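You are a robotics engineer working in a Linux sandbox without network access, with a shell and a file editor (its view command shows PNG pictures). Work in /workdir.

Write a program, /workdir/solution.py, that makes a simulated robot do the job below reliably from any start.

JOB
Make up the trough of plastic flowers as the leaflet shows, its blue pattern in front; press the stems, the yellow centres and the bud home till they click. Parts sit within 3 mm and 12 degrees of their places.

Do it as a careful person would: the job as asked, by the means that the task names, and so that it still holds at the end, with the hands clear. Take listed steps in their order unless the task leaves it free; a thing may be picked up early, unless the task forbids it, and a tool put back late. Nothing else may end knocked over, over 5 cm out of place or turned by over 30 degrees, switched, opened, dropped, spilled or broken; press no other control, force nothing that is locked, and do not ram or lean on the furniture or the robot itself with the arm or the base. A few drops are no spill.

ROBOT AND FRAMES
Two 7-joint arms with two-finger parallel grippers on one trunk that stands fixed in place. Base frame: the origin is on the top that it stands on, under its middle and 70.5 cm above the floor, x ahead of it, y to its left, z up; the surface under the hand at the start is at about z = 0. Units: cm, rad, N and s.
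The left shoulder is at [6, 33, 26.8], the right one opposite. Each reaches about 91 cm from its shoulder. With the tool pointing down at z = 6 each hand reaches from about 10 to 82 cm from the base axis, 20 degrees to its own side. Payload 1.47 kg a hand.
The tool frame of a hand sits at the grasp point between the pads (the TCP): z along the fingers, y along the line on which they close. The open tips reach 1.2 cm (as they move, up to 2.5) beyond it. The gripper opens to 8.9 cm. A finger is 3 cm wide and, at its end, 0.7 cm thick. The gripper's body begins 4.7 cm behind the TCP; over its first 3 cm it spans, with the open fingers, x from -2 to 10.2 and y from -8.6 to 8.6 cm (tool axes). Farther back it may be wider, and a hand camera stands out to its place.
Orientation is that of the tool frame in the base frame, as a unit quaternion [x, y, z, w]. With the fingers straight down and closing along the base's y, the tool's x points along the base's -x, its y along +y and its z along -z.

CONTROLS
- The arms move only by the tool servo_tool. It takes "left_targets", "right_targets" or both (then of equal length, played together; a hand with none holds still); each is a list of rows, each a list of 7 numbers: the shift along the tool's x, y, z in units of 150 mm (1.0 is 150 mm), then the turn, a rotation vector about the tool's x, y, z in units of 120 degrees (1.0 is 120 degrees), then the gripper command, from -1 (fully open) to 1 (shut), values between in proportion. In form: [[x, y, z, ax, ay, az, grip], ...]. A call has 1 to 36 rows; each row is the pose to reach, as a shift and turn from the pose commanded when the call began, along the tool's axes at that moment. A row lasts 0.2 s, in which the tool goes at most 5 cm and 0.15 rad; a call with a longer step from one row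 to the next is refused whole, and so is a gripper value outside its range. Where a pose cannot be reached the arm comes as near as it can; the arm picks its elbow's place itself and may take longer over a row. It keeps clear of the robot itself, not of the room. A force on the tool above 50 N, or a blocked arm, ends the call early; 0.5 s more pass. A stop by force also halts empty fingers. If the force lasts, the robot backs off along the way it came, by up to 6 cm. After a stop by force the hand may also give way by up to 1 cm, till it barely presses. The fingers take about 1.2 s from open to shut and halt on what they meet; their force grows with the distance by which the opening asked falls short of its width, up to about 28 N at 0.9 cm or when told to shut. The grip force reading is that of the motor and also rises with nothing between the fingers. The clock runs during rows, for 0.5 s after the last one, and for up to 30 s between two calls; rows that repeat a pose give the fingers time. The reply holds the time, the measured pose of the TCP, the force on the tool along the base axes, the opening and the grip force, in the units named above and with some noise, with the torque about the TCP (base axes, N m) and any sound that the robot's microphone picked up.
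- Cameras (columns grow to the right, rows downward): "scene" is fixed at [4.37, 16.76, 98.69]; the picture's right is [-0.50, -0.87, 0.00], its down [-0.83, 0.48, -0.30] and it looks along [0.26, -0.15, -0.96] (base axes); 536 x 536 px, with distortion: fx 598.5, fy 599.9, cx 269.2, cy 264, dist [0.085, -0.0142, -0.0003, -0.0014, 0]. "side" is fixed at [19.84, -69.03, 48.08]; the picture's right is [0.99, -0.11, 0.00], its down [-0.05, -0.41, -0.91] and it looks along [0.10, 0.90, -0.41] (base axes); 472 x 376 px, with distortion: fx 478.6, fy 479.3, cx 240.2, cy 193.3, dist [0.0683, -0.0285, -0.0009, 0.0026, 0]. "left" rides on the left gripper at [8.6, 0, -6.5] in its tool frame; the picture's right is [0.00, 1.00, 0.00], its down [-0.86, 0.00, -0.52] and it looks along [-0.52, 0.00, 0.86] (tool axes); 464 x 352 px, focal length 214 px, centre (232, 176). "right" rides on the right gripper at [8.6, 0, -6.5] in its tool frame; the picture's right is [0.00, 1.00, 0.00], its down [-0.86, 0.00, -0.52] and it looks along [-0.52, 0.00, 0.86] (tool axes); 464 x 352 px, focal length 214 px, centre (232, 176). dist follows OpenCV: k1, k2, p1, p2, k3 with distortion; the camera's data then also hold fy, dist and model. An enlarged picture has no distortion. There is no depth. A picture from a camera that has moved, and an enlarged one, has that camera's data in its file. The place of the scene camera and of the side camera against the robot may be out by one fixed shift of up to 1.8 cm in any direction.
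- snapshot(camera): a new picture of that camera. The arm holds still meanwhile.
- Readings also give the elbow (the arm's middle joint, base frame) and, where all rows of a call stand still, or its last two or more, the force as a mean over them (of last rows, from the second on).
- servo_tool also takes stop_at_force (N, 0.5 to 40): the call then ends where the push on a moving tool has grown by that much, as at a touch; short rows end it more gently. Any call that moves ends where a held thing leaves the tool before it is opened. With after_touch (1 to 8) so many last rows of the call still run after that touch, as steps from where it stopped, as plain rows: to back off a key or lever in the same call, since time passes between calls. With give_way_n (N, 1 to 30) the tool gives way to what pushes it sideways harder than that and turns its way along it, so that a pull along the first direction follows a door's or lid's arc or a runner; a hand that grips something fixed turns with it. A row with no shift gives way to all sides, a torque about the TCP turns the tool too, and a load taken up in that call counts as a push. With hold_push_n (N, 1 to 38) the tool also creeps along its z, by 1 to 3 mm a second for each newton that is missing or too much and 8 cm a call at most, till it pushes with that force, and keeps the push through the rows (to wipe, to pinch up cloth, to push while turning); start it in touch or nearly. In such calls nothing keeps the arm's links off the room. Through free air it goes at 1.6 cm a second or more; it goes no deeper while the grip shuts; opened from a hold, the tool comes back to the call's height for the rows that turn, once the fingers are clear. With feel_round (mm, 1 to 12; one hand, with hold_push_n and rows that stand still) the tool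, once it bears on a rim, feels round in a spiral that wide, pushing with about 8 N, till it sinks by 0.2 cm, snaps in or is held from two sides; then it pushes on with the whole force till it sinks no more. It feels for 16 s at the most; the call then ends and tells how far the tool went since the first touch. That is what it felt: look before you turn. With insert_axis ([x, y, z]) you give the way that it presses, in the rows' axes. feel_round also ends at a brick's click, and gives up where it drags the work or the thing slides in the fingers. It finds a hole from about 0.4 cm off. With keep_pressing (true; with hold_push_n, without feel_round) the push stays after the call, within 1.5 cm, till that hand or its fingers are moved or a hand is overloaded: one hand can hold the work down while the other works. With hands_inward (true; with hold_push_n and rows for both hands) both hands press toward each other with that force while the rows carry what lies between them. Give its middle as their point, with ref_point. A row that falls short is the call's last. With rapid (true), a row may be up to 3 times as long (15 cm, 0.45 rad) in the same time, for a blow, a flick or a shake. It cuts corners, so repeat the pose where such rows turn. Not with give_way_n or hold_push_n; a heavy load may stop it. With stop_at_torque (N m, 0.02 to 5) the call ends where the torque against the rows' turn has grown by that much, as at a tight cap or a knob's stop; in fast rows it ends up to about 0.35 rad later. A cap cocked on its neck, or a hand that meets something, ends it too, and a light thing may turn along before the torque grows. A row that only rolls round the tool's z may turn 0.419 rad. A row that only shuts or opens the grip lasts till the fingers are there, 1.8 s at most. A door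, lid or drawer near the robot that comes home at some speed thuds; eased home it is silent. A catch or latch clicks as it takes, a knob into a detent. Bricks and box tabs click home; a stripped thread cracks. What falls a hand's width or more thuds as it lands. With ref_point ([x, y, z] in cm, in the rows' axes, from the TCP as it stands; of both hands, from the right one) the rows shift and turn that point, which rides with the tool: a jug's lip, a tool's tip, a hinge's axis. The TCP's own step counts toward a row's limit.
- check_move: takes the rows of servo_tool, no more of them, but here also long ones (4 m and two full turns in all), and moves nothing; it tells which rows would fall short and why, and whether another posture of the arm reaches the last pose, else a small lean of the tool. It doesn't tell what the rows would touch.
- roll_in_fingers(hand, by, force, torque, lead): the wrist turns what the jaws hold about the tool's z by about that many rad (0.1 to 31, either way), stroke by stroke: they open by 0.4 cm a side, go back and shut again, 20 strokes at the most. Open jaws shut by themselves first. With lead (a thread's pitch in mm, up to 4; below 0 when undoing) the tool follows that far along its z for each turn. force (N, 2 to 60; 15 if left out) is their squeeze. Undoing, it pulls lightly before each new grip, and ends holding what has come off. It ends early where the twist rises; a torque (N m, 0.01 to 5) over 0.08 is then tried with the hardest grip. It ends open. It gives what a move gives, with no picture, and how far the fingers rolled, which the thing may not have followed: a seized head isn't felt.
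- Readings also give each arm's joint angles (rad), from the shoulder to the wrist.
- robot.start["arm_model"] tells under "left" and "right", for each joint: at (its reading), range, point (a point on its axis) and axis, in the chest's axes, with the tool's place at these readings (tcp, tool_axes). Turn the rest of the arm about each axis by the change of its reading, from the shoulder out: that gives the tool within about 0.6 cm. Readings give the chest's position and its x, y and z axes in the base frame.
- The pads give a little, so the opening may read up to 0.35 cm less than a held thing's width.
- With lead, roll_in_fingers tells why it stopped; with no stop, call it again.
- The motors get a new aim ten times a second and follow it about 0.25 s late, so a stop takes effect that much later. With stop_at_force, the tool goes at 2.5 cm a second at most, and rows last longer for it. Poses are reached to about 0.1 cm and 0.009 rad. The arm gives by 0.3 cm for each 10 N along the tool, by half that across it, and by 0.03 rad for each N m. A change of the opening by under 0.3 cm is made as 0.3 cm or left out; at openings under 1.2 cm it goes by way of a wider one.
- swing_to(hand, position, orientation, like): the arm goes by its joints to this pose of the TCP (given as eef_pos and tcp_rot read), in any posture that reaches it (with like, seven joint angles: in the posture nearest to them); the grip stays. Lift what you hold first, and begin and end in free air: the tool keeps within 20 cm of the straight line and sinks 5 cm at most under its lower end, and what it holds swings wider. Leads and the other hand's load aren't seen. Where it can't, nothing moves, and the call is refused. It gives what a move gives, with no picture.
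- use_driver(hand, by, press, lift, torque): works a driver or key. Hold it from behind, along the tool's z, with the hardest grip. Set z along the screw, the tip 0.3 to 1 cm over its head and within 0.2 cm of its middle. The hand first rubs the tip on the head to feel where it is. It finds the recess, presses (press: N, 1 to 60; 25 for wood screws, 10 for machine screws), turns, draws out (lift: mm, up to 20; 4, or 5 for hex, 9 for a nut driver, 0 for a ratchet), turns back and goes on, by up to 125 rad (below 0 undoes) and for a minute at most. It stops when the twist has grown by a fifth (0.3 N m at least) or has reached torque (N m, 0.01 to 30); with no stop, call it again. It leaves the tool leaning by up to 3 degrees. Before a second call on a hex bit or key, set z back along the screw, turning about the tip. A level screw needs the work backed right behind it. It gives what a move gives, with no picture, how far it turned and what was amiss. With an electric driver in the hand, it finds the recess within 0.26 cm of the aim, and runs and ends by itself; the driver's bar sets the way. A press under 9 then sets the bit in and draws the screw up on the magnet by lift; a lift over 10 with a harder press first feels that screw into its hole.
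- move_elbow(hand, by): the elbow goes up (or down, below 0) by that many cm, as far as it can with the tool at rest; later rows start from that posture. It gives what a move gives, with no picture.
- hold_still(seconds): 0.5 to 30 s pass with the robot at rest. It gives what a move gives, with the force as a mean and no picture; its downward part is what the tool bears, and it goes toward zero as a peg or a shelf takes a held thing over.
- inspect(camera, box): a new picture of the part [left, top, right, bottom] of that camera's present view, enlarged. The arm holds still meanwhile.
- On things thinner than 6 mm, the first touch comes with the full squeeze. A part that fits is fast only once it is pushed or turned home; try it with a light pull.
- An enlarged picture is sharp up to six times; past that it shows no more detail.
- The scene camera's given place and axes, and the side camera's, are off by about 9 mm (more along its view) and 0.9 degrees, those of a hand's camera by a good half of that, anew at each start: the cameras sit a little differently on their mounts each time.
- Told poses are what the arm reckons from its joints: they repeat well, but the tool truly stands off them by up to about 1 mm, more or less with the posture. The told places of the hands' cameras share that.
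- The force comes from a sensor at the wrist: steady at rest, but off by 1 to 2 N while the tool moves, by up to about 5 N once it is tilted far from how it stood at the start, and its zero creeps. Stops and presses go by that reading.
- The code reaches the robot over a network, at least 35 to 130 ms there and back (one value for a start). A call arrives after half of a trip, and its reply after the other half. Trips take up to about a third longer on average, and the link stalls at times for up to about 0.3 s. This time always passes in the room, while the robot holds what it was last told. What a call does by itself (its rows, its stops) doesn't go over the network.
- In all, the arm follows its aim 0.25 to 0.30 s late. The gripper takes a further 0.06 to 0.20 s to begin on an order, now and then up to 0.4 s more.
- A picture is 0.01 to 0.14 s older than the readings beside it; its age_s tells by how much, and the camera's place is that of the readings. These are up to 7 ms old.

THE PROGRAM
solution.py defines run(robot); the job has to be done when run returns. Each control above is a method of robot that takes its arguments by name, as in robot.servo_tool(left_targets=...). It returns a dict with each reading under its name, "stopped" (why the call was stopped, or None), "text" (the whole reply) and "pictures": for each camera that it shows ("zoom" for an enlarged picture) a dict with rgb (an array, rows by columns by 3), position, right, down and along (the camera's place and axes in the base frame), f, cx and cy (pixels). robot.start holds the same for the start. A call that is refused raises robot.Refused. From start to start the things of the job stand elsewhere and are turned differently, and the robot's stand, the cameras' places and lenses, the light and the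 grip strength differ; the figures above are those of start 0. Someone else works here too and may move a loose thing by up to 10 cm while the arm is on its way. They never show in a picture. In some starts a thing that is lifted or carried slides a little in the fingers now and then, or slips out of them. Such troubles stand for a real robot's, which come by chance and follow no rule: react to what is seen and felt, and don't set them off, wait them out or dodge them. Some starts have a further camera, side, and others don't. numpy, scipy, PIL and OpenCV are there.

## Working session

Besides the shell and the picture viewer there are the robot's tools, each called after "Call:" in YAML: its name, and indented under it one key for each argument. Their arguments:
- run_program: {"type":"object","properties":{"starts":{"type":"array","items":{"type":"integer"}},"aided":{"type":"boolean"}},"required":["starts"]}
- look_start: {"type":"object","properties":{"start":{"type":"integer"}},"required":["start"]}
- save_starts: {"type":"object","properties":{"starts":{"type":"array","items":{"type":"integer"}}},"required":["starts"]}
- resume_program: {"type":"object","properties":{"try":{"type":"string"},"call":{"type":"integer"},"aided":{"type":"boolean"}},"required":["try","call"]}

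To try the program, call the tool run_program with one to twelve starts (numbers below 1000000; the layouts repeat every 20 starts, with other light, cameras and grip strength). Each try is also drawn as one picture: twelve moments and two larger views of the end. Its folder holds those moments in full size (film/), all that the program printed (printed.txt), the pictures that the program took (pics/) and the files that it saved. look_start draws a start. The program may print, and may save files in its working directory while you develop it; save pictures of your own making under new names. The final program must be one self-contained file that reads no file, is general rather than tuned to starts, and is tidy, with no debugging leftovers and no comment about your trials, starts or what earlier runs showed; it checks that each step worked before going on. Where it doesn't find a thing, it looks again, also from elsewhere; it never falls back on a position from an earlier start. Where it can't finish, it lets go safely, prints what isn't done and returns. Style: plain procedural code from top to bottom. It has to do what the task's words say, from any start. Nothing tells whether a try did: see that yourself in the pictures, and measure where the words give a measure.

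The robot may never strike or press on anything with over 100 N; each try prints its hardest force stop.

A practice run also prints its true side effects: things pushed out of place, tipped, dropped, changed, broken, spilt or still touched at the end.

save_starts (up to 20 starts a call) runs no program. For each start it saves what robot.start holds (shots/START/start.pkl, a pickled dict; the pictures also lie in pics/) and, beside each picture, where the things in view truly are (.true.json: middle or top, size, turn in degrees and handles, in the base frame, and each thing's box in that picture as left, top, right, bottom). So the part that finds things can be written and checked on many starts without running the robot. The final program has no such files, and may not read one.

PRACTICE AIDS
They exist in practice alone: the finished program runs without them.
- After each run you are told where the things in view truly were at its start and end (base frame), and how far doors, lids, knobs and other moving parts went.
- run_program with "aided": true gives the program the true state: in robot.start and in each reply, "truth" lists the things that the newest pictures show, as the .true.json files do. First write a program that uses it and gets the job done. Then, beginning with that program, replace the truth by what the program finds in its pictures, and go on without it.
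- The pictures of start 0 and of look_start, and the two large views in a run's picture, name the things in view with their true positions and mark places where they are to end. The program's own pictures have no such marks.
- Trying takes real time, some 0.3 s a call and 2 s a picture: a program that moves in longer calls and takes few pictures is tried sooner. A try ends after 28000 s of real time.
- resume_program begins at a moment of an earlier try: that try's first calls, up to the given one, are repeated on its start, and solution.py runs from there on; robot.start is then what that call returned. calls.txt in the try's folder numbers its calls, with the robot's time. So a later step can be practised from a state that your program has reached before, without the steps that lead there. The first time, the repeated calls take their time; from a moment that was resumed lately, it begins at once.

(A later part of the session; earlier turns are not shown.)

```bash
cd /workdir; cat src/60_plan.py
```

```text
# ---------------------------------------------------------------- choosing a hold

# Per kind: the height at which it is held; half the width and half the height of the patch
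# that the pads are to cover there; the sides from which the hand grips it squarely; and how
# far above its seat it may be let go where the fingers have no room.
GRIPS = dict(short=(7.0, 0.5, 1.0, [0], 0), medium=(10.0, 0.5, 1.0, [0], 0), long=(13.0, 0.5, 1.0, [0], 0),
             bud=(16.7, 0.5, 0.5, [0], 1.5), leaf=(1.2, 1.25, 0.25, [0], 3.0), calyx=(1.0, 1.1, 0.25, [18, 54], 0.3),
             large=(1.9, 0.8, 0.5, [0, 30], 0.3), small=(1.55, 0.9, 0.35, [34, 70], 1.1), centre=(1.35, 0.4, 0.35, [0], 0.75),
             trough=(4.6, 1.0, 0.8, [0, 180], 0))
CLICKING = RODS + ('centre',)
IN_THE_CLEAR = 1.5
AIMING = 5.0   # from this height over its hole a stem is aimed
LET_GO = 0.45
HARDEST_PUSH = 37


def hard_put():
    """Whether the step at hand has failed so often that rougher means are called for."""
    return NOW['whim'] >= 4


def centred(kind, grasp):
    """The part's pose in the tool frame once the pads have shut on it, and its width between them."""
    cloud = carry(grasp, SHAPES[kind]['cloud'])
    between = cloud[(abs(cloud[:, 0]) < 1.5) & (abs(cloud[:, 2] - 0.45) < 2), 1]
    if not len(between):
        raise Trouble(f'the {kind} is not between the fingers')
    return shifted(grasp, [0, -(between.max() + between.min()) / 2, 0]), np.ptp(between)


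def hand_attitudes(kind, rough):
    """Spin, lean and roll of the hand against the part, and their cost. Rough ones only serve to shift a part."""
    square = GRIPS[kind][3]
    if not rough:
        return [(spin, lean, 0, abs(lean) / 30) for spin, lean in product(square, range(-90, 91, 15))]
    spins = [(spin + off, abs(off) / 6) for spin in square for off in ([0] if kind in CLICKING else [0, -12, 12])]
    spins += [(-24, 4), (24, 4), (90, 6), (75, 7), (105, 7)] * (kind == 'leaf')
    leans = [*range(-180, 180, 15), -22, -8, 8, 22] if kind not in CLICKING else range(-135, 136, 15)
    end_to_end = [(0, 0, 90, 3), (0, 0, -90, 3)] * (kind == 'centre')
    return end_to_end + [(spin, lean, roll, cost + abs(roll) / 5)
                         for (spin, cost), lean, roll in product(spins, leans, [0] if kind in CLICKING else [0, -15, 15])]


@cache
def body(kind):
    return cKDTree(SHAPES[kind]['cloud'])


def hold_at(kind, grasp, play, cost):
    """As a list of one or none: the part's pose in the tool frame, its width there and the opening that goes round it."""
    grasp, width = centred(kind, grasp)
    balls = hand_balls(round(width + play, 1))
    if width + play < WIDEST and (body(kind).query(carry(inv(grasp), balls[:, :3]))[0] - balls[:, 3]).min() > 0.15:
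        return [dict(kind=kind, grasp=grasp, width=width, open=width + play, cost=cost)]
    return []


def petal_holds():
    """Holds on two petals of a calyx, for where the fingers cannot get round it."""
    found = []
    for spin, back, lean, roll in product(range(18, 55, 9), (0, 180), range(-8, 9, 4), range(-8, 9, 4)):
        tips = turned('z', spin) @ frame([2.1, 0, 0.14 + 0.021 * abs(lean) + 0.034 * abs(roll)]) @ downward(back, lean, roll)
        found += hold_at('calyx', frame(tip_reach(2.4) * UP) @ inv(tips), 0.65, 10 + abs(spin - 36) / 18 + (abs(lean) + abs(roll)) / 8)
    return found


@cache
def holds(kind, rough):
    """Ways to hold a part, best first."""
    height, wide, high = GRIPS[kind][:3]
    found = petal_holds() if rough and kind == 'calyx' else []
    for spin, lean, roll, cost in hand_attitudes(kind, rough):
        pose = inv(downward(spin, lean, roll)) @ frame([0, 0, -height])
        width = centred(kind, shifted(pose, 1.5 * UP))[1]
        c, s = abs(np.cos(np.radians(lean))), abs(np.sin(np.radians(lean)))
        for (size, beyond, play), side in product(((1, 0.5, 1.2), (1, 0.05, 1.2), (0.7, 0.05, 0.9), (0.35, 0.05, 0.65)), (0, 1, -1)):
            across, along = size * (wide * c + high * s), size * (wide * s + high * c) + width / 4 * abs(np.sin(np.radians(2 * roll)))
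            if not side or across <= 1.2 and (lean or abs(roll) == 90):
                found += hold_at(kind, shifted(pose, [side * (1.5 - across), 0, tip_reach(width) - along - beyond]), play,
                                 cost + 8 * (1 - size) + 0.4 * abs(side) + 0.6 * (beyond < 0.1))
    return sorted(found, key=lambda hold: hold['cost'])


def pinches(thing):
    """Holds on whatever sticks up of a part that lies badly, best first. The pads have to meet it about face to face."""
    kind, found = thing['kind'], []
    for yaw, lean, depth in product(range(0, 360, 15), (0, -20, 20, -40, 40), (1.6, 1.2, 0.9, 0.6)):
        pose = inv(downward(yaw, lean)) @ thing['pose']
        cloud = carry(pose, SHAPES[kind]['cloud'])
        tip = cloud[:, 2].min() + depth
        bit = cloud[cloud[:, 2] < tip]
        one, two = (bit[side * bit[:, 1] > (side * bit[:, 1]).max() - 0.08] for side in (1, -1))
        skew = cdist(one[:, ::2], two[:, ::2]).min() / np.ptp(bit[:, 1])
        wedge = np.ptp(cloud[cloud[:, 2] < tip + 0.3, 1]) - np.ptp(bit[:, 1])
        for side in (0, 0.9, -0.9) if skew < 0.35 and wedge < 0.2 else ():
            by = [side - (one[:, 0].mean() + two[:, 0].mean()) / 2, 0, tip_reach(np.ptp(bit[:, 1])) - tip]
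            found += hold_at(kind, shifted(pose, by), 0.8, 10 * skew + 20 * wedge + 4 * (1.6 - depth) + abs(side) + abs(lean) / 30)
    yield from sorted(found, key=lambda hold: hold['cost'])


def stances(hold, poses, costs, gap, around, more=()):
    """The tool poses that go with these poses of the part and leave room for the hand and more balls; cheapest first, with their costs."""
    tools = np.array(poses) @ inv(hold['grasp'])
    keep = (tools[:, 2, 2] < 0.1) & (abs(tools[:, 2, 1]) < 0.45)
    if not keep.any():
        return []
    shut = hand_balls(round(hold['width'] - 0.3, 1))
    room = hand_room(tools[keep], np.vstack([hand_balls(round(gap, 1)), shut[shut[:, 2] > 1.5], *more]), around, 0.8)
    costs = (costs + 3 * abs(tools[:, 2, 1]))[keep] + 5 * (0.8 - room) ** 2
    return [(costs[k], tools[keep][k]) for k in np.argsort(costs) if room[k] > 0.1]


@cache
def twin_turns(kind):
    """The turns about its bore that leave a part looking the same."""
    return np.array([turned('z', spin) for spin in range(0, 360, SHAPES[kind]['period'])])


def taking_stances(hold, pose, around):
    return stances(hold, pose @ twin_turns(hold['kind']), 0, hold['open'], around)


def seating_stances(hold, goal, around, drop):
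    """Stances at which the part is in its seat, or at most drop above it. The camera must see a stem's hole on the way down."""
    found, poses, sight = [], goal @ twin_turns(hold['kind']), ()
    if hold['kind'] in RODS:
        lens, hole = LENS[:3, 3] + (FOOT_DEPTH + AIMING) * hold['grasp'][:3, 2], carry(hold['grasp'], FOOT_DEPTH * UP)
        sight = chain([lens, hole + 2.5 * unit(lens - hole)], 0.7)
    for rise in np.linspace(0, drop, 7 if drop else 1):
        found += stances(hold, frame(rise * UP) @ poses, 3 * rise / (drop + 0.3), hold['width'] + LET_GO, around, sight)
    return sorted(found, key=lambda stance: stance[0])


def free_spots(thing):
    """A few level places with room all round, where a part can be put down and taken anew."""
    size = min(SHAPES[thing['kind']]['radius'], 3 if hard_put() else np.inf)
    grid = carry(NOW['bench'], level_grid((1, 0), (13, 24), 1, 0).reshape(-1, 3))
    rim = ground(grid[:, None] + (size + 1) * np.array([[1, 0, 0], [-1, 0, 0], [0, 1, 0], [0, -1, 0]]))
    grid[:, 2] = rim[:, 0]
    around = surroundings('left', all_but(thing) + still_to_come(), parked=True)
    flat = cKDTree(points_of(all_but(thing))[:-1, :2]).query(grid[:, :2])[0] - size
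    overhead = room_at(grid[:, None] + 14 * UP, np.zeros(1), around, around['robot'][around['others']:], 13)
    score = np.where((np.ptp(rim, axis=1) < 0.1) & (flat > 0.5), np.minimum(flat, 4) + overhead / 2, -99)
    spots = []
    while len(spots) < 4 and score.max() > -99:
        spots.append(grid[score.argmax()])
        score[np.linalg.norm(grid - spots[-1], axis=1) < 9] = -99
    return spots


def resting_stances(hold, spots, around):
    """Stances at which the part touches down on one of the spots, as nearly upright as the hold allows."""
    kind, form = hold['kind'], SHAPES[hold['kind']]
    hinge = unit(hold['grasp'][int(abs(hold['grasp'][1, 2]) < 0.7), :3] * [1, 1, 0])
    ways = [(frame(axes=Rotation.from_rotvec(np.radians(slope) * hinge).as_matrix()), abs(slope) / 4 if kind != 'centre' else abs(slope) ** 2 / 270)
            for slope in range(-90, 91, 15) if abs(slope) == 90 or kind not in RODS and (kind != 'centre' or abs(slope) <= 30)]
    if kind not in RODS or hard_put():
        ways.append((downward(0) @ frame(axes=hold['grasp'][:3, :3]), 30))
    poses, costs = [], []
    for pose, cost in ways:
        if (pose @ inv(hold['grasp']))[2, 2] < -0.45:
            pose = pose @ frame(-form['middle'])
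            pose = shifted(pose, -carry(pose, form['points'])[:, 2].min() * UP)
            poses += [frame(spot) @ turn @ pose for spot in spots for turn in twin_turns('centre')[::2]]
            costs += [cost] * (len(poses) - len(costs))
    for rise in (0, 0.3, 0.6) if poses else ():
        found = stances(hold, frame(rise * UP) @ poses, np.array(costs) + 6 * rise, hold['open'], around)
        if found:
            return found
    return []


def way_out(pose, balls, load, around, aslant):
    """Poses by which the hand gets from this one into the clear, with its load or leaving it behind; none if it cannot.

    A loose part may be drawn out aslant, and is lifted past what is on the stems only when all else has failed.
    """
    left_behind = cKDTree(carry(pose, load[:, :3]))

    def rooms(shifts):
        poses = pose + np.array([frame(by) - np.eye(4) for by in shifts])
        past = (left_behind.query(carry(pose, balls[:, :3]) + shifts[:, None], distance_upper_bound=6)[0] - balls[:, 3]).min(1)
        own, carried = hand_room(poses, balls, around, 1.6), hand_room(poses, load, around, 1.6)
        return np.where(past > -0.05, own, -1), carried, np.min([own, carried, past], axis=0) >= IN_THE_CLEAR

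    rises = np.r_[0, 0.5, 1:26]
    for count in (10, len(rises)):
        own, carried, free = rooms(rises[:count, None] * UP)
        if free.any():
            break
    if aslant and not hard_put():
        lifted = carry(pose, load[:, :3]) + rises[:count, None, None] * UP
        own = np.minimum(own, around['flowers'].query(lifted, distance_upper_bound=1)[0].min(1) - 0.1)
    tight, k = np.minimum.accumulate(np.r_[9, own[1:]]), free.argmax()
    best = (tight[k], [shifted(pose, rises[k] * UP)]) if k and tight[k] > 0.1 else (0.1, [])
    knees = [k for k in (1, 2, 4, 7) if aslant and tight[k] > best[0] + 0.05]
    if not knees or best[1] and best[0] > np.clip(own[0] - 0.1, 0.1, 0.4):
        return best[1]
    slants = unit(np.array([(x, y, 1) for x, y in product((0, -0.3, 0.3, -0.7, 0.7, -1.6, 1.6), repeat=2)]))
    paths = np.array([rises[k] * UP + np.arange(15)[:, None] * slant for k in knees for slant in slants])
    limits = np.minimum(np.repeat(tight[knees], len(slants)), 0.6)
    steep = 0.1 * np.tile(slants[:, 2] - 1, len(knees))
    hopes = np.minimum(np.min(rooms(paths[:, [1, 3, 7]].reshape(-1, 3))[:2], axis=0).reshape(-1, 3).min(1), limits) + steep
    for n in np.argsort(-hopes)[:6]:
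        aside, loaded, free = rooms(paths[n, 1:])
        k = free.argmax() + 1
        worst = min(limits[n], aside[:k].min(), loaded[:k].min()) + steep[n]
        if free.any() and worst > best[0]:
            best = worst, [shifted(pose, paths[n, 0]), shifted(pose, paths[n, k])]
    return best[1]


def roughly(hand, pose):
    return hand, *np.round(pose[:3, :3] * 8).astype(int).ravel(), *np.round(pose[:3, 3] / 3).astype(int)


def best_stance(hand, hold, options, around, known, limit=np.inf, aslant=False):
    """Of these stances the one that suits the arm best: its cost, and the poses from it out into the clear."""
    best = (limit, [])
    for cost, pose in options:
        if cost + 1 >= best[0]:
            break
        key = roughly(hand, pose)
        if key not in known:
            known[key] = min([99, *best_postures(hand, [shifted(pose, 5 * UP), pose], around)[1]])
            known[key] += NOW['shunned'][key] + NOW['chance'].uniform(0, NOW['whim'])
        if cost + known[key] < min(best[0] - 0.5, 99):
            way = way_out(pose, hand_balls(round(hold['width'] + LET_GO, 1)), load_balls(hold, hold['grasp']), around, aslant)
            if way and len(best_postures(hand, [*way[::-1], pose], around)[0]):
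                best = cost + known[key], [pose, *way]
            else:
                known[key] += 4 if known[key] < 12 else 99
    return best


def plan_move(thing, goal, choice, others, near, margin):
    """The best hand, hold of this choice and way in by which the thing can be brought to the goal; with no goal, to a free spot."""
    arounds = {hand: surroundings(hand, others, True, margin) for hand in HANDS}
    around = dict(arounds['left'], robot=arounds['left']['robot'][arounds['left']['others']:])
    spots = free_spots(thing) if goal is None else None
    best, known = None, {}
    limit = np.inf
    for hold in choice:
        if hold['cost'] + 4 >= limit:
            break
        takes = taking_stances(hold, thing['pose'], around)
        if near:
            takes = sorted(((cost + min(apart(pose, tool(near))[1] / 10, 4), pose) for cost, pose in takes), key=lambda stance: stance[0])
        puts = None
        for hand in HANDS:
            base = hold['cost'] + (4 if near else 1) * is_parked(hand)
            first, way = best_stance(hand, hold, takes, arounds[hand], known, limit - base - 1.5, aslant=True)
            if not way:
                continue
            if puts is None:
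                puts = resting_stances(hold, spots, around) if goal is None else seating_stances(hold, goal, around, GRIPS[hold['kind']][4])
            second, put = best_stance(hand, hold, puts, arounds[hand], known, limit - base - first)
            if put:
                limit = base + first + second
                best = dict(thing=thing, cost=limit + 15 * (goal is None), hand=hand, hold=hold, way=way, put=put, direct=goal is not None)
    return best


def choose_plan(thing, goal, near=None, others=None):
    """Straight to the goal where there is one and that can be done; else to a free spot, by a pinch if need be.

    To a free spot goes, too, a centre that lies on its side, and a part that is taken from among the flowers.
    With others, the plan is only a forecast for the time when these stand about, and keeps well off the robot.
    """
    kind = thing['kind']
    direct = [(goal, holds(kind, False))] * (goal is not None)
    staged = [(None, holds(kind, rough)) for rough in (False, kind != 'trough')] + [(None, pinches(thing))] * (not others and kind not in RODS)
    roundabout = kind == 'centre' and tilt(thing['pose']) > 30 or kind not in RODS and in_trough(thing)
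    for target, choice in direct if kind == 'trough' else staged + direct if roundabout else direct + staged:
        plan = plan_move(thing, target, choice, others or all_but(thing), near, 1.0 if others else 0.)
        if plan:
            return plan
    return None
```

```bash
cd /workdir; cat src/55_find.py src/58_places.py; cat src/25_shapes.py
```

```text
# ---------------------------------------------------------------- finding the parts

TOPS = dict(rack=(2, 9.5, 3), trough=(10.75, 4.1, SOIL))


def ground(points, inset=0.25):
    """Height of the table, the board, the rack or the soil under each point."""
    tops = on_bench([BOARD]) + [(thing['pose'], TOPS[thing['kind']]) for thing in all_but() if thing['kind'] in TOPS]
    height = np.zeros(points.shape[:-1])
    for pose, (x, y, z) in tops:
        height = np.maximum(height, (abs(carry(inv(pose), points)[..., :2]) < [x - inset, y - inset]).all(-1) * (pose[2, 3] + z))
    return height


def resting(kind, pose):
    cloud = carry(pose, SHAPES[kind]['cloud'])
    return shifted(pose, (ground(cloud) - cloud[:, 2]).max() * UP)


def middle_of(thing):
    return carry(thing['pose'], SHAPES[thing['kind']]['middle'])


def attitudes(kind, upright):
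    """Ways in which a part may lie, as rotations."""
    period = SHAPES[kind]['period']
    slopes = [90] if kind in RODS else [0] if upright else [0, 18, 36, 54, 72, 90, 108, 126, 144, 162, 180]
    step = 4 if kind in RODS else 20
    angles = [(turn, slope, spin - turn * (period != ROUND)) for slope in slopes
              for turn in np.linspace(0, 360, max(1, round(360 / step * np.sin(np.radians(slope)))), endpoint=False)
              for spin in np.linspace(0, period, round(period / 15), endpoint=False)]
    return Rotation.from_euler('ZYZ', angles, degrees=True).as_matrix()


def likely_poses(kind, colour, place, views, others, axes, count):
    """Of these attitudes, resting near the place, the few whose silhouettes best cover the colour."""
    form, cell = SHAPES[kind], 0.2
    reach = 0.7 * form['radius'] + 0.3
    shifts = level_grid((0, 0), (reach, reach), max(cell, reach / 14), 0).reshape(-1, 3)
    clouds = np.einsum('hij,nj->hni', axes, form['cloud'] - form['middle']) + [*place[:2], 0]
    heights = (ground(clouds[:, ::3], 0.6) - clouds[:, ::3, 2]).max(1)
    clouds[..., 2] += heights[:, None]
    middle = np.r_[place[:2], np.median(heights)]
    inner, outer = int((form['radius'] + 0.8) / cell), int(1.45 * reach / cell) + 1
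    score = np.zeros((len(axes), len(shifts)), np.float32)
    for view in views:
        lens = eye(view)[:3, 3]
        sight, span = unit(middle - lens), np.linalg.norm(middle - lens)
        across = unit(np.cross(sight, eye(view)[:3, 0]))
        plane = np.array([across, np.cross(sight, across)])
        grid = middle + level_grid((0, 0), [(inner + outer) * cell] * 2, cell, 0)[..., :2] @ plane
        windows = np.lib.stride_tricks.sliding_window_view(votes(view, colour, grid, others), [2 * inner + 1] * 2)
        windows = windows[tuple(np.round(shifts @ plane.T / cell).astype(int).T + outer)].reshape(len(shifts), -1)
        cells = (clouds - lens) @ plane.T * (span / cell / ((clouds - lens) @ sight))[..., None]
        cells = np.clip(np.round(cells).astype(int) + inner, 1, 2 * inner - 1)
        masks = np.zeros((len(axes), 2 * inner + 1, 2 * inner + 1), np.uint8)
        masks[np.arange(len(axes))[:, None], cells[..., 0], cells[..., 1]] = 1
        masks = cv2.morphologyEx(masks.reshape(-1, 2 * inner + 1), cv2.MORPH_CLOSE, np.ones((2, 2)), anchor=(0, 0))
        score += masks.reshape(len(axes), -1).astype(np.float32) @ windows.T.astype(np.float32)
    chosen = []
    for k in np.argsort(-score.max(1)):
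        if all(axes[k, :, 2] @ axes[j, :, 2] < 0.87 for j in chosen):
            chosen.append(k)
        if len(chosen) == count:
            break
    return [frame(np.r_[place[:2], heights[k]] + shifts[score[k].argmax()], axes[k]) @ frame(-form['middle']) for k in chosen]


def settled(kind, colour, pose, views, others):
    """Fit a loose part, and keep it to what it rests on; returns its pose and how well it fits."""
    form = SHAPES[kind]
    pose, share = fit(form, colour, pose, views, others, doubt=(0.5, 0.5, 0.5, 15, 15, 15), reaches=(0.5, 0.4, 0.3, 0.2, 0.12))
    middle = carry(pose, form['middle'])
    if form['period'] == ROUND:
        pose = frame(middle) @ turned('z', np.degrees(np.arctan2(pose[1, 2], pose[0, 2]))) @ turned('y', tilt(pose)) @ frame(-form['middle'])
    flat = frame(middle) @ turned('z', heading(pose)) @ frame(-form['middle'])
    if tilt(pose) < 9 and abs(resting(kind, flat)[2, 3] - flat[2, 3]) < 0.4:
        level, found = fit(form, colour, resting(kind, flat), views, others, doubt=(0.5, 0.5, 0.02, 0.5, 0.5, 15), reaches=(0.3, 0.2, 0.12))
        if found > share - 0.08:
            return level, found + 0.04
    hover = pose[2, 3] - resting(kind, pose)[2, 3]
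    return shifted(pose, -hover * UP * (abs(hover) < 0.25)), share - 0.25 * np.clip(abs(hover) - 0.25, 0, 1)


def without(views, colour, *ignored):
    """The views made blind to what the hand holds and to known things of this colour; and the points of all that may hide a part."""
    things, blind = all_but(*ignored), []
    for view in views:
        load = ARMS[view['hand']]['load']
        held = [dict(load, pose=tool_in(view) @ load['grasp'])] if load else []
        blind.append(blind_to(view, held + [thing for thing in things if thing['colour'] == colour]))
    return blind, points_of(things)


def identify(kinds, colour, place, views, others):
    """Which of these kinds lies near the place, how, and how well that fits."""
    near = level_grid(place[:2], (2, 2), 0.5, place[2])
    seen = [in_sight(view, near, others).mean() * (view['f'] / pixels(view, place)[1]) ** 0.3 for view in views]
    views = [views[k] for k in np.argsort(seen)[::-1][:4] if seen[k] > 0.5 * max(seen)]
    others = others[np.linalg.norm(others[:, :2] - place[:2], axis=1) < 6 + others[:, 2]]
    best = (None, None, 0.)
    for upright in (True, False):
        for kind in kinds:
            if upright and kind in RODS + ('centre',):
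                continue
            for guess in likely_poses(kind, colour, place, views[:3], others, attitudes(kind, upright), 5):
                best = max(best, (kind, *settled(kind, colour, guess, views, others)), key=lambda result: result[2])
        if best[2] > 0.85 and tilt(best[1]) < 2:
            break
    return best


def missing():
    wanted = [(kind, colour) for kind, colour, _ in LEAFLET]
    for thing in THINGS:
        if (thing['kind'], thing['colour']) in wanted:
            wanted.remove((thing['kind'], thing['colour']))
    return wanted


def search_grid(middle, half):
    grid = level_grid(middle[:2], half, 0.25, 0)
    return grid + (ground(grid) + 0.9)[..., None] * UP


def strange_colour(views, colour, grid):
    """For each point of a grid, how plainly the views show this colour there though no known thing accounts for it."""
    blind, others = without(views, colour)
    ballots = np.array([votes(view, colour, grid, others, on_bench(FURNITURE)) for view in blind])
    vivid = [np.linalg.norm(chroma(sample(view['smooth'], pixels(view, grid)[0])), axis=2) for view in blind]
    share = (np.maximum(ballots, 0) * np.clip(1.5 * np.array(vivid), 0, 1)).sum(0) / (abs(ballots).sum(0) + 0.5)
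    free = np.min([np.linalg.norm(grid[..., :2] - ARMS[hand]['shoulder'][:2], axis=2) for hand in HANDS], axis=0) > 7
    return ndimage.gaussian_filter(share * free, 2)


def add_part(kinds, colour, views, grid, share):
    """Add to the things the part that lies where the colour is plainest, if it is one; returns the places that are dealt with."""
    place = peak = grid.reshape(-1, 3)[share.argmax()]
    for _ in range(4):
        weights = share ** 2 * (np.linalg.norm(grid[..., :2] - place[:2], axis=2) < 2.5)
        place = np.tensordot(weights, grid, 2) / weights.sum()
    kind, pose, found = identify(kinds, colour, place, *without(views, colour))
    if found <= 0.55:
        return np.array([place, peak])
    THINGS.append(dict(kind=kind, colour=colour, pose=pose))
    return np.vstack([place, peak, points_of(THINGS[-1:])[:-1]])


def find_parts(views):
    """Search the views for the parts whose places are not known."""
    grid = search_grid(NOW['bench'][:3, 3], (26, 38))
    for colour in sorted({own for _, own in missing()}, key=COLOURS.index):
        share = strange_colour(views, colour, grid)
        for _ in range(24):
            kinds = sorted({kind for kind, own in missing() if own == colour})
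            if not kinds or share.max() < 0.2:
                break
            spent = add_part(kinds, colour, views, grid, share)
            share[cKDTree(spent[:, :2]).query(grid[..., :2], distance_upper_bound=1.3)[0] < 1.3] = 0


def find_moved(hand, place):
    """Look for parts that have been moved to the board round this place; returns whether there are any."""
    grid, known = search_grid(place, (7, 7)), len(THINGS)
    views = [look(hand, grid[::8, ::8].reshape(-1, 3))]
    for colour in COLOURS:
        kinds = sorted({thing['kind'] for thing in loose_parts() if thing['colour'] == colour} - set(RODS))
        share = strange_colour(views, colour, grid) * (abs(ground(grid) - BOARD_TOP) < 0.3)
        if kinds and share.max() > 0.45:
            add_part(kinds, colour, views, grid, share)
        note('moved', colour, share.max(), grid.reshape(-1, 3)[share.argmax()], THINGS[known:], views)
    return len(THINGS) > known


def find_rods(views):
    """Search for missing stems, and the bud, where they stand upright; tell them by their outlines and heights."""
    kinds = [kind for kind, _ in missing() if kind in RODS]
    blind, others = without(views, 'green')
    grid = level_grid(carry(NOW['bench'], [3, 0, 0])[:2], (16, 28), 0.2, 0)
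    score = ndimage.gaussian_filter(sum(votes(view, 'green', grid + z * UP, others) for view in blind for z in range(5, 13)), 1)
    heights, fits, scores = np.arange(8, 20, 0.25), [], []
    while kinds and len(fits) < len(kinds) + 4 and score.max() > 8:
        place = grid.reshape(-1, 3)[score.argmax()] + BOARD_TOP * UP
        score[np.linalg.norm(grid - place, axis=2) < 3] = 0
        green = sum(votes(view, 'green', place + heights[None, :, None] * UP, others)[0] for view in blind)
        fits.append([fit(SHAPES[kind], 'green', frame(place), blind, others, doubt=(0.3, 0.3, 0.03, 0.5, 0.5, 0.01), reaches=(0.4, 0.3, 0.2))
                     for kind in kinds])
        scores.append([share + green[heights < (14.2 if kind == 'bud' else SHAPES[kind]['height'])].sum() / 300
                       for kind, (_, share) in zip(kinds, fits[-1])])
    for slot, k in zip(*linear_sum_assignment(np.reshape(scores, (len(fits), len(kinds))), maximize=True)):
        if fits[slot][k][1] > 0.3:
            THINGS.append(dict(kind=kinds[k], colour='green', pose=fits[slot][k][0]))


def place_rack():
    """The rack lies along the row in which the stems and the bud stand at the start."""
    places = np.array([thing['pose'][:3, 3] for thing in THINGS if thing['kind'] in RODS])
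    if len(places) < len(RODS):
        raise Trouble('the stems were not all found in their rack')
    along = np.linalg.svd(places - places.mean(0))[2][0]
    THINGS.append(dict(kind='rack', colour='wood', pose=frame([*places.mean(0)[:2], BOARD_TOP]) @ turned('z', np.degrees(np.arctan2(-along[0], along[1])))))


# ---------------------------------------------------------------- the parts' places

def the_trough():
    return next(thing for thing in THINGS if thing['kind'] == 'trough')


def seated(hole=None):
    """What has been put in or over this hole, from the stem up; or over any hole."""
    return sorted((thing for thing in THINGS if 'hole' in thing and hole in (None, thing['hole'])), key=lambda thing: thing['pose'][2, 3])


def in_place(kind, hole):
    return next((thing for thing in seated(hole) if thing['kind'] == kind), None)


def loose_parts():
    return [thing for thing in all_but() if 'hole' not in thing and thing['kind'] not in TOPS]


def in_trough(thing):
    return (abs(carry(inv(the_trough()['pose']), middle_of(thing))[:2]) < np.add(TOPS['trough'][:2], 0.5)).all()


def doubt_flowers():
    """Something may have brushed the flowers: the top part of each is to be looked at again, unless it has clicked home."""
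    for hole in range(len(BLOOMS)):
        for thing in seated(hole)[-1:]:
            thing['done'] = thing['home']


def seat(kind, hole):
    """The pose in which a part is to end, and how far above that it first meets its hole or pin."""
    trough = the_trough()['pose']
    stem = trough @ frame(HOLES[hole] - FOOT_DEPTH * UP)
    if kind in RODS:
        return stem, FOOT_DEPTH
    stem = seated(hole)[0]['pose'] if seated(hole) else stem
    length = SHAPES[RODS[hole]]['height']
    height = COLLAR if kind == 'leaf' else length - PIN + STACK[kind]
    return frame(carry(stem, height * UP)) @ turned('z', heading(trough) + 60 * (kind == 'leaf')), length - height


def on_stem(kind, colour, hole, views, others, rises, spins):
    """Fit a part over this hole, starting from these heights above its seat and these turns; returns the best pose and its share."""
    goal = seat(kind, hole)[0]
    return max((fit(SHAPES[kind], colour, frame(rise * UP) @ goal @ turned('z', spin), views, others, doubt=(0.12, 0.12, 0.2, 2, 2, 15),
                    reaches=NEAR, any_edge=True) for rise, spin in product(rises, spins)), key=lambda result: result[1])


def still_to_come(lines=LEAFLET):
    """The parts of these lines that are not in the trough yet, as they will stand there."""
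    return [dict(kind=kind, colour=colour, pose=seat(kind, hole)[0]) for kind, colour, hole in lines if not in_place(kind, hole)]

FOOT = [(0.01, 0), (0.38, 0), (0.49, 0.15), (0.49, 3.7)]
COLLAR = 4.06
PIN = 3.65
SOIL = 6.2
ROUND = 15
RODS = ('short', 'long', 'medium', 'bud')   # in the order of their holes
HOLES = np.array([[-7.5, 0, SOIL], [0, 0, SOIL], [7.5, 0, SOIL], [4.0, 2.4, SOIL]])
BLOOMS = ('red', 'pink', 'orange')
# The lines of the leaflet, in its order: kind, colour and hole.
LEAFLET = ([(RODS[hole], 'green', hole) for hole in (0, 2, 1)]
           + [(kind, 'green', hole) for kind in ('leaf', 'calyx') for hole in (0, 2, 1)]
           + [(kind, BLOOMS[hole], hole) for kind in ('large', 'small') for hole in (0, 2, 1)]
           + [('centre', 'yellow', hole) for hole in (0, 2, 1)] + [('bud', 'green', 3)])
STACK = dict(calyx=0, large=1.16, small=1.76, centre=2.36)   # heights on the pin
FOOT_DEPTH = 2.5


def stem(length):
    shaft = [(0.7, 3.85), (0.7, COLLAR), (0.42, COLLAR), (0.42, length - PIN)]
    pin = [(0.26, length - PIN), (0.26, length - 0.12), (0.19, length), (0.01, length)]
    return shape(lathe(FOOT + shaft + pin, 14), period=ROUND)


def pads(gap):
    """The ends of the fingers in the tool frame."""
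    pieces = []
    for side in (0, 180):
        pose = turned('z', side) @ frame([0.06 * (1 - side / 90), gap / 2, tip_reach(gap) - 2.03]) @ turned('x', -90)
        pieces += brick(1.5, 1.95, 0, 0.2, 0.28, pose) + brick(1.5, 2.06, 0.2, 0.7, 0.18, pose) + brick(0.72, 1.3, 0.7, 1.39, 0.35, pose)
    return shape(pieces)


SHAPES = dict(
    board=shape(brick(14.5, 27, 0, 0.8, pose=frame([3, 0, 0])), step=2),
    rack=shape(brick(2, 9.5, 0, 3)),
    trough=shape(slab([(10.4, 3.75, 0), (10.75, 4.1, 6.8), (10.4, 3.75, 6.8), (10.4, 3.75, SOIL), (0.01, 0.01, SOIL)], 0.6), period=360),
    short=stem(11.8), medium=stem(14.8), long=stem(17.8),
    bud=shape(lathe(FOOT + [(0.36, 3.7), (0.36, 14.8), (0.75, 15.33)], 14),
              lathe([(0.75, 15.33), (0.8, 15.93), (0.98, 16.64), (0.81, 17.62), (0.19, 18.54), (0.01, 18.54)]), period=ROUND),
    leaf=shape(hub(0.79, 1.37) + petals(2, [
        [0.66, 0.52, 0.21, 0.02, -0.11], [1.21, 0.92, 0.94, -0.11, 0.12], [1.73, 1.18, 1.15, -0.03, 0.18],
        [2.35, 1.45, 1.09, 0.05, 0.2], [3.01, 1.62, 0.72, 0.09, 0.12], [3.61, 1.53, 0.12, 0.02, 0.03]]), period=180),
    calyx=shape(hub(0.8, 1.16) + petals(5, [
        [0.56, 0.66, 0.11, 0.04, 0.05], [0.92, 0.78, 0.41, -0.07, 0.09], [1.19, 0.88, 0.47, -0.04, 0.05],
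        [1.5, 0.99, 0.42, -0.05, 0], [1.79, 1.02, 0.3, 0.08, 0.01]]), period=72),
    large=shape(hub(0.61, 0.6) + petals(6, [
        [0.55, 0.22, 0.3, 0.08, 0], [1.61, 0.48, 0.84, 0.15, -0.04], [2.49, 0.73, 1.22, 0.39, -0.11],
        [2.67, 1.01, 1.39, 0.38, -0.06], [2.82, 1.63, 1.18, 0.2, -0.09], [2.94, 2.06, 0.84, 0.12, 0.03],
        [3.0, 2.27, 0.43, 0.06, 0.01]]), period=60),
    small=shape(hub(0.61, 0.6) + petals(5, [
        [0.55, 0.2, 0.33, 0.11, 0], [1.29, 0.35, 0.78, 0.24, -0.03], [1.72, 0.45, 1.05, 0.35, -0.04],
        [1.85, 0.83, 1.14, 0.35, -0.09], [1.98, 1.43, 0.92, 0.26, 0.1], [2.04, 1.78, 0.65, 0.11, -0.07],
        [2.06, 1.86, 0.28, 0.05, 0.01]]), period=72),
    centre=shape(lathe([(0.01, 0), (0.805, 0), (0.805, 1.57), (0.4, 1.99), (0.01, 1.99)]), period=ROUND))
```

```bash
cd /workdir; cat src/70_handle.py
```

```text
# ---------------------------------------------------------------- close looks

def move_things(things, old, new):
    step = new @ inv(old)
    for thing in things:
        thing['pose'] = step @ thing['pose']


def vantages(hand, points, colour, ignored):
    """Two shifts of the hand from which its camera sees the points well and from different sides."""
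    start, load = tool(hand), ARMS[hand]['load']
    around, middle = surroundings(hand, all_but()), points.mean(0)
    across = unit(start[:3, 1] * [1, 1, 0])
    shifts = np.array([a * across + b * np.cross(across, UP) + c * UP for a, b, c in product(range(-9, 10, 3), range(-12, 13, 4), (0, 3, 7))])
    shifts = shifts[hand_room([shifted(start, by) for by in shifts], carried_balls(hand), around, 1.5) > 1.2]
    things = [thing for thing in all_but(*ignored) if np.linalg.norm(middle_of(thing) - middle) < 28]
    others, twins = points_of(things), points_of([thing for thing in things if thing['colour'] == colour])
    held = np.zeros((0, 3)) if load is None else carry(start @ load['grasp'], SHAPES[load['kind']]['cloud'])
    scores, sights = [], []
    for by in shifts:
        view = view_from(hand, shifted(start, by))
        lens = eye(view)[:3, 3]
        seen = in_sight(view, points, np.vstack([others, held + by, lens + 0.4 * (twins - lens)])) & within(view, pixels(view, points)[0], 25)
        scores.append(seen.mean() - 0.012 * abs(np.linalg.norm(middle - lens) - 13) - 0.006 * np.linalg.norm(by))
        sights.append(unit(middle - lens))
    pairs = sorted(combinations(np.argsort(scores)[-60:], 2),
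                   key=lambda pair: -sum(scores[k] for k in pair) - 1.2 * min(np.linalg.norm(sights[pair[0]] - sights[pair[1]]), 0.55))
    free = cache(lambda k: can_glide(hand, [shifted(start, shifts[k]), start], around))
    return next(([shifts[k] for k in pair] for pair in pairs if all(map(free, pair))), [np.zeros(3)])


def look_round(hand, points, colour, ignored=(), margin=1.2, watched=None):
    """Enlarged views of the points from two sides; the hand comes back to where it was."""
    start, views = tool(hand), []
    watched = points if watched is None else watched
    for by in vantages(hand, watched[::len(watched) // 60 + 1], colour, ignored):
        if views and not can_glide(hand, [shifted(start, by)], surroundings(hand, all_but())):
            glide(hand, start, pace=2)
        glide(hand, shifted(start, by), pace=2)
        check_grip(hand)
        views.append(look(hand, points, margin))
    glide(hand, start, pace=2)
    return views


def go_over(thing):
    """Bring a hand to hang near a thing, from where its camera can look at it; returns the hand."""
    middle, choices = middle_of(thing), []
    inward = unit((NOW['bench'][:3, 3] - middle) * [1, 1, 0])
    arounds = {hand: surroundings(hand, all_but(), parked=True) for hand in HANDS}
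    for hand, (aside, rise), yaw in product(HANDS, ((0, 8), (5, 8), (0, 14), (9, 12), (10, 22)), range(0, 360, 30)):
        pose = shifted(downward(yaw), middle + aside * inward + rise * UP)
        if hand_room([pose], carried_balls(hand), arounds[hand])[0] > IN_THE_CLEAR:
            cost = min([99, *best_postures(hand, [pose], arounds[hand])[1]]) + NOW['chance'].uniform(0, NOW['whim'])
            choices.append((cost + (aside + rise) / 2 + 3 * is_parked(hand), hand, pose))
    for _, hand, pose in sorted(choices, key=lambda choice: choice[0])[:3]:
        if go_to(hand, [pose], None if ARMS[hand]['load'] else 6):
            return hand
    raise Trouble(f"no hand can get over the {thing['colour']} {thing['kind']}")


def examine(hand, thing):
    """Measure a loose part closely where it was last seen, and make sure that it is still there."""
    kind, colour, form = thing['kind'], thing['colour'], SHAPES[thing['kind']]
    points = points_of([thing])[:-1]
    points = points[points[:, 2] > ground(points) - 0.1]
    views = look_round(hand, points, colour, [thing])
    blind, others = without(views, colour, thing)
    if kind in RODS and tilt(thing['pose']) < 20:
        pose, share = fit(form, colour, thing['pose'], blind, others, doubt=(0.3, 0.3, 0.2, 2, 2, 15), reaches=(0.5, 0.3, 0.2, 0.12, 0.08))
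    elif points[:, 2].min() > BOARD_TOP + SOIL + 1:
        pose, share = fit(form, colour, thing['pose'], views, others, doubt=(0.2, 0.2, 0.2, 5, 5, 15), reaches=NEAR, any_edge=True)
    else:
        pose, share = settled(kind, colour, thing['pose'], blind, others)
        if share < 0.85 or kind == 'centre':
            pose, share = max((pose, share), identify([kind], colour, middle_of(thing), blind, others)[1:], key=lambda result: result[1])
    note('examine', thing, pose, share, blind)
    if share < 0.6:
        forget(thing)
        raise Trouble(f'the {colour} {kind} is not where it was')
    thing.update(pose=pose, examined=True)
    find_moved(hand, middle_of(thing))


def sits_well(hand, thing):
    """Look at a part that has been put in its place, and tell whether it is well within the leaflet's limits."""
    kind, colour, hole = thing['kind'], thing['colour'], thing['hole']
    goal, entry = seat(kind, hole)
    views, others = look_round(hand, points_of([thing])[:-1], colour, [thing]), points_of(all_but(thing))
    pose, share = on_stem(kind, colour, hole, views, others, [0], [0])
    if share < 0.8:
        other, found = on_stem(kind, colour, hole, views, others, np.arange(0, entry + 0.6, 0.5), range(0, SHAPES[kind]['period'], 15))
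        pose, share = (other, found) if found > share + 0.08 else (pose, share)
    note('examine', thing, pose, share, views)
    if share < 0.5:
        forget(thing)
        raise Lost(f'the {colour} {kind} is not in its place')
    off = inv(goal) @ pose
    note('seat', dict(thing, pose=pose), goal)
    spin = abs(wrapped(heading(off), SHAPES[kind]['period']))
    well = abs(off[2, 3]) < 0.3 + 0.2 * (kind in CLICKING) and tilt(off) < 10 and spin < (11 if NOW['whim'] else 9)
    thing['pose'] = goal if well else pose
    return well


def measure_holes(hand, hole):
    """Bring the trough's pose up to date from the rings round its empty holes, above all this one."""
    trough = the_trough()
    guess, empty = trough['pose'], [k for k in range(len(HOLES)) if not seated(k)]
    ring = level_grid(carry(guess, HOLES[hole])[:2], (1.1, 1.1), 0.55, guess[2, 3] + SOIL + 0.4).reshape(-1, 3)
    views = look_round(hand, carry(guess, HOLES[empty]), None, margin=2.8, watched=ring)
    seen = [(view, k, spot) for view in views for k, spot in ring_spots(view, guess) if k in empty]
    if hole not in [k for _, k, _ in seen]:
        raise Trouble('the hole in the trough was not found')

    def misses(x):
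        pose = nudged(guess, np.r_[x[:3], 0, 0, x[3]])
        gaps = [(pixels(view, carry(pose, HOLES[k]))[0] - spot) / view['f'] * (1500 if k == hole else 400) for view, k, spot in seen]
        return np.r_[np.ravel(gaps), x / [2, 2, 0.1, 0.02]]

    solved = least_squares(misses, np.zeros(4), loss='soft_l1')
    note('holes', trough, nudged(guess, np.r_[solved.x[:3], 0, 0, solved.x[3]]), abs(solved.fun).max(), views)
    move_things([trough, *seated()], guess, nudged(guess, np.r_[solved.x[:2], 0, 0, 0, solved.x[3]]))


def measure_pin(hand, hole):
    """Bring the pose of this hole's stem, and of what is on it, up to date from the pin at its top."""
    stem = seated(hole)[0]
    form = SHAPES[stem['kind']]
    top = frame(form['height'] * UP)
    pin = carry(stem['pose'] @ top, np.linspace(0, -2, 12)[:, None] * UP)
    views, others = without(look_round(hand, pin, 'green', [stem], margin=2.2), 'green', stem)
    pose, share = fit(form, 'green', stem['pose'], views, others, doubt=(0.3, 0.3, 0.15, 0.2, 0.2, 0.01), pivot=top,
                      reaches=(0.5, 0.3, 0.2, 0.12, 0.08))
    note('pin', stem, pose, share, views)
    if share < 0.4:
        raise Trouble('the top of the stem was not found')
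    move_things(seated(hole), np.eye(4), frame(((pose - stem['pose']) @ top)[:3, 3] * [1, 1, 0]))


def held_shapes(hand):
    """The held part's shape, which the grip squashes a little if it is a leaf; and the same with only those edges that tell how it sits.

    Of a stem, the pin is in the fingers' shade, and the long edges look the same however far it has slid.
    """
    load = ARMS[hand]['load']
    kind, form = load['kind'], SHAPES[load['kind']]
    squash = np.clip(opening(hand) / load['width'], 0.7, 1) if kind == 'leaf' else 1
    points = carry(inv(load['taken']) @ frame(axes=np.diag([1, squash, 1])) @ load['taken'], form['points'])
    ends = form['points'][form['edges'], 2] * (kind in RODS)
    lit = ends.min(1) < GRIPS[kind][0]
    return [dict(form, points=points, edges=form['edges'][keep], beside=form['beside'][keep]) for keep in (lit, lit & (np.ptp(ends, axis=1) < 0.6))]


def measure_grasp(hand):
    """See how the part sits in the fingers now. It may have slid down or swivelled."""
    check_grip(hand)
    load = ARMS[hand]['load']
    kind, colour, taken = load['kind'], load['colour'], load['taken']
    (form, telling), rod, down = held_shapes(hand), kind in RODS, -tool(hand)[2, :3] * [1, 0, 1]
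    pivot = inv(taken) @ frame(carry(taken, GRIPS[kind][0] * UP)) @ turned('y', np.degrees(np.arctan2(down[0], down[2])))
    manner = {} if rod else dict(stretch=0.02, any_edge=True)

    def seen(guesses, doubt):
        """The best fit, its share of the outline that is in sight, and its share of all the outline."""
        view = look(hand, np.vstack([carry(tool(hand) @ guess, form['points']) for guess in guesses]))
        blind, fits = in_tool(blind_to(view, [thing for thing in all_but() if thing['colour'] == colour])), []
        for guess in guesses:
            swivel_shows = not rod or in_sight(blind, carry(guess, form['points'][form['points'][:, 2] < 0.1])).mean() > 0.7
            pose = fit(form, colour, guess, [blind], doubt=np.multiply(doubt, [1, 1, 1, 1, 1 if swivel_shows else 0.03, 1]),
                       pivot=pivot, reaches=(0.7, 0.5) * rod + NEAR[rod:], **manner)[0]
            fits.append([pose] + [fit(telling, colour, pose, [each], doubt=[0.001] * 6, reaches=NEAR[-2:], **manner)[1] for each in (blind, in_tool(view))])
        best = max(fits, key=lambda result: result[2])
        note('grasp', dict(load, pose=load['grasp']), best[0], best[1], [blind], form, best[2])
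        return best

    sideways = 0.03 if kind in CLICKING else 0.1
    grasp, share, whole = seen([taken], (0.03, sideways, 0.1, 0.5, 3, 3) if rod else (0.01, sideways, 0.1, 0.5, 0.3, 8))
    if share < (0.75 if rod else 0.85) or rod and apart(grasp, taken)[0] > 0.25:
        drops = np.arange(-1.4, 6, 0.7) if kind in RODS[:3] else np.arange(0, 0.9 if rod else 1.7, 0.4)
        slides = product(drops, (0, -7, 7) if rod else (0, -15, 15, -30, 30, -50, 50))
        other = seen([taken @ pivot @ frame(drop * UP) @ turned('y', swivel) @ inv(pivot) for drop, swivel in slides],
                     (0.1, sideways, 0.3, 0.5, 4 if rod else 10, 8))
        if other[2] > whole + (0.12 if rod else 0.07) and other[1] > 0.75:
            grasp, share, load['taken'] = other[0], other[1], other[0]
    if share < (0.25 if rod else 0.5):
        raise Trouble(f'the {colour} {kind} is not in the fingers as it should be')
    load['grasp'] = grasp if share > (0.5 if rod else 0.7) else taken
    if rod:
        load['taken'] = load['grasp']


def measure_ring(hand, hole):
    """See the hole from just over it, past the held stem, so that the camera's errors are the same for both."""
    trough = the_trough()
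    ring = carry(trough['pose'], HOLES[hole])
    view = look(hand, ring[None], 2.8)
    for k, spot in ring_spots(view, trough['pose']):
        ray = eye(view)[:3, :3] @ np.r_[(spot - view['centre']) / view['f'], 1]
        seen = eye(view)[:3, 3] + ray * (ring[2] - eye(view)[2, 3]) / ray[2]
        if k == hole and np.linalg.norm(seen - ring) < 0.8:
            note('ring', seen - ring)
            move_things([trough, *seated()], frame(ring), frame(seen))


# ---------------------------------------------------------------- picking up and putting in place

def rise_clear(hand):
    """Go straight up till the hand and what it holds are in the clear."""
    rises = np.arange(0, 21.)
    room = hand_room([shifted(tool(hand), rise * UP) for rise in rises], carried_balls(hand), surroundings(hand, all_but()), IN_THE_CLEAR)
    rise = rises[room.argmax()]
    if rise:
        slide(hand, min(rise, 2) * UP, pace=0.5, stop_at_force=15)
    if rise > 2:
        slide(hand, (rise - 2) * UP, pace=1.0)


def hover(hand, poses, gap=None):
    """Go to the first of the poses that lead to a stance. A stance that it cannot get to is shunned in later plans."""
    reached = go_to(hand, poses, gap)
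    if not reached:
        NOW['shunned'][roughly(hand, poses[-1])] += 50
    return reached


def pick_up(plan, goal):
    """Take a part as planned, or as a close look at it shows to be better; returns the plan that was followed."""
    thing, near = plan['thing'], None
    for _ in range(6):
        hand, hold, (pose, *way) = plan['hand'], plan['hold'], plan['way']
        if (hand == near and apart(tool(hand), way[-1])[1] < 35 and can_glide(hand, way[-1:], surroundings(hand, all_but()), 0.6)
                and in_reach(hand, [*way[::-1], pose])):
            break
        near = hand if hover(hand, [*way[::-1], pose], hold['open']) else None
        if near and thing['kind'] == 'trough':
            measure_holes(hand, 1)
        elif near:
            examine(hand, thing)
        plan = choose_plan(thing, goal, near)
        if not plan:
            raise Trouble(f"there is no hold for the {thing['colour']} {thing['kind']}")
    else:
        raise Trouble(f"no hold for the {thing['kind']} could be settled on")
    ARMS[hand]['gap'] = hold['open']
    glide(hand, way[-1], pace=2, rest=2)
    for stop, pace in [(stop, 0.5) for stop in way[:-1]] + [(shifted(pose, min(1, way[0][2, 3] - pose[2, 3]) * UP), 0.5), (pose, 0.2)]:
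        if glide(hand, stop, pace=pace, stop_at_force=5)['stopped'] and apart(tool(hand), pose)[0] > 0.25:
            NOW['shunned'][roughly(hand, pose)] += 8
            raise Trouble(f"the fingers met something on their way to the {thing['kind']}")
    if apart(tool(hand), pose)[0] > 0.4:
        NOW['shunned'][roughly(hand, pose)] += 99
        raise Trouble(f"the {hand} hand fell short of the {thing['kind']}")
    set_gap(hand, 0 if thing['kind'] in CLICKING else hold['width'] - (0.8 if thing['kind'] == 'small' else 0.55))
    for firm in (4, 2):
        if NOW['read'][hand + '_grasp_force'] <= firm and ARMS[hand]['gap']:
            set_gap(hand, ARMS[hand]['gap'] - 0.35)
    if in_trough(thing):
        doubt_flowers()
    grasp = centred(thing['kind'], inv(tool(hand)) @ thing['pose'])[0]
    note('grip', hand, plan, thing)
    thing.update(grasp=grasp, taken=grasp, handy=False, examined=False, width=hold['width'], open=hold['open'])
    ARMS[hand]['load'] = thing
    for stop in way:
        glide(hand, stop, pace=0.5, stop_at_force=15)
    (check_grip if thing['kind'] == 'trough' else measure_grasp)(hand)
    rise_clear(hand)
    return plan


def carry_over(hand, options):
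    """Bring what the hand holds to hang over the best of these stances, and return that stance."""
    load, around = ARMS[hand]['load'], surroundings(hand, all_but())
    for _ in range(4):
        way = best_stance(hand, load, options, around, {})[1]
        if not way:
            break
        poses = [shifted(way[0], rise * UP) for rise in np.arange(0, way[1][2, 3] - way[0][2, 3] + 4.1)]
        if hover(hand, [poses[hand_room(poses, carried_balls(hand), around, IN_THE_CLEAR).argmax()], *way[::-1]]):
            return way[0]
    raise Trouble(f"the {load['kind']} cannot be brought to its place in this hold")


def let_go(hand):
    """Open as far as there is room for, up to the opening that went round the part."""
    load, around = ARMS[hand]['load'], surroundings(hand, all_but())
    gaps = np.linspace(load['open'], load['width'] + LET_GO, 4)
    load['pose'] = tool(hand) @ load['grasp']
    set_gap(hand, next((gap for gap in gaps if hand_room([tool(hand)], hand_balls(gap), around)[0] > 0.2), gaps[-1]))
    ARMS[hand]['load'] = None


def put_down(hand, goal=None):
    """Put what the hand holds at the goal; with none, on a free spot, upright if the hold allows."""
    load = ARMS[hand]['load']
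    kind = load['kind']
    for _ in range(3):
        around = surroundings(hand, all_but())
        pose = carry_over(hand, resting_stances(load, free_spots(load), around) if goal is None else seating_stances(load, goal, around, 0))
        if goal is not None or not find_moved(hand, carry(pose @ load['grasp'], SHAPES[kind]['middle'])):
            break
    glide(hand, shifted(pose, UP), pace=0.5, stop_at_force=4)
    glide(hand, shifted(pose, -0.1 * UP), pace=0.1, stop_at_force=2.5)
    check_grip(hand)
    if tool(hand)[2, 3] - pose[2, 3] > (np.inf if hard_put() else 0.7):
        raise Trouble(f'something is in the way where the {kind} was to be put down')
    let_go(hand)
    if goal is not None:
        load['pose'] = goal
    elif tilt(load['pose']) < (45 if kind in CLICKING else 100):
        load['pose'] = resting(kind, frame(load['pose'][:3, 3]) @ turned('z', heading(load['pose'])))
    note('down', hand, load)
    rise_clear(hand)


def thread(hand, final, entry, pokes):
    """Lower the held part over its pin or into its hole, which it meets at the height entry above the final pose.

    Where it catches, it is lifted a little and tried again slightly aside. Returns whether it is so far on that it finds its own way.
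    """
    kind, along = ARMS[hand]['load']['kind'], unit(np.cross(final[:3, 1], UP))
    height, well_on = entry + 0.5, entry - (PIN + 1.9 if kind == 'leaf' else 1.0)
    for a, b in pokes:
        aim = shifted(final, (0.14 if height > entry else 0.07) * (a * along + b * np.cross(along, UP)))
        glide(hand, shifted(aim, height * UP), pace=0.5, stop_at_force=5, rest=2)
        for depth, pace, push in ((max(height - 1.3, 0), 0.1, 4.5 if kind in CLICKING else 3), (0, 0.25, 7 if kind in CLICKING else 3)):
            if tool(hand)[2, 3] - final[2, 3] > depth + 0.1 and glide(hand, shifted(aim, depth * UP), pace=pace, stop_at_force=push)['stopped']:
                break
        left = tool(hand)[2, 3] - final[2, 3]
        note('thread', hand, (a, b), left, entry, aim)
        if left < np.clip(entry - 0.4, 0.15, 0.35) or (left if kind in RODS else max(left, height - 0.5)) < well_on or not gripping(hand):
            return True
        height = left + 0.5
        slide(hand, 0.5 * UP)
    return False


def push_home(hand):
    """Push straight down in short steps, against the arm's sideways give, till there is a click; returns whether there was."""
    start, before, clicks = tool(hand), force(hand)[2], NOW['clicks']
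    for steps in range(16):
        if NOW['clicks'] > clicks or force(hand)[2] - before > HARDEST_PUSH or start[2, 3] - tool(hand)[2, 3] > 1.0:
            break
        slide(hand, (start - tool(hand))[:3, 3] * [0.8, 0.8, 0] - 0.28 * UP)
    note('push', hand, start, before, steps, NOW['clicks'] > clicks)
    for _ in range(3):
        if force(hand)[2] - before > 4:
            slide(hand, (start - tool(hand))[:3, 3] * [1, 1, 0] + 0.055 * (force(hand)[2] - before) * UP)
    return NOW['clicks'] > clicks


def press(thing):
    """Press a stem, a centre or the bud with the shut finger tips till it clicks, or has thrice not given way any further."""
    head = frame(-SHAPES['centre']['height'] * UP)
    top = frame(carry(thing['pose'], SHAPES[thing['kind']]['height'] * UP)) @ head
    hold = dict(kind='centre', grasp=frame(tip_reach(0) * UP) @ inv(downward(0)) @ head, width=0.3, open=0.3)
    plans = []
    for hand in HANDS:
        around = surroundings(hand, all_but(thing), parked=True)
        cost, way = best_stance(hand, hold, taking_stances(hold, top, around), around, {})
        plans.append((cost + 4 * is_parked(hand), hand, way))
    _, hand, way = min(plans, key=lambda plan: plan[0])
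    if not way:
        raise Trouble(f"no hand can get on top of the {thing['kind']}")
    pose = way[0]
    if not hover(hand, [shifted(pose, 3 * UP), pose], 0):
        raise Trouble(f"the {hand} hand cannot get on top of the {thing['kind']}")
    for rise, pace in ((0.9, 0.5), (-1.0, 0.15)):
        if glide(hand, shifted(pose, rise * UP), pace=pace, stop_at_force=3)['stopped']:
            break
    touch = tool(hand)[2, 3] - pose[2, 3]
    note('touch', round(touch, 2), force(hand))
    if -0.6 < touch < (FOOT_DEPTH if thing['kind'] in RODS else 0.6):
        thing['presses'] += touch < 0.3
        thing['home'] = push_home(hand) or thing['presses'] > 2
    slide(hand, 4 * UP, pace=1.0)
    if touch <= -0.6:
        forget(thing)
        raise Lost(f"the {thing['kind']} is not in its place")
    if not thing['home']:
        raise Trouble(f"the {thing['kind']} has not clicked home")
    thing['pose'] = seat(thing['kind'], thing['hole'])[0]
```

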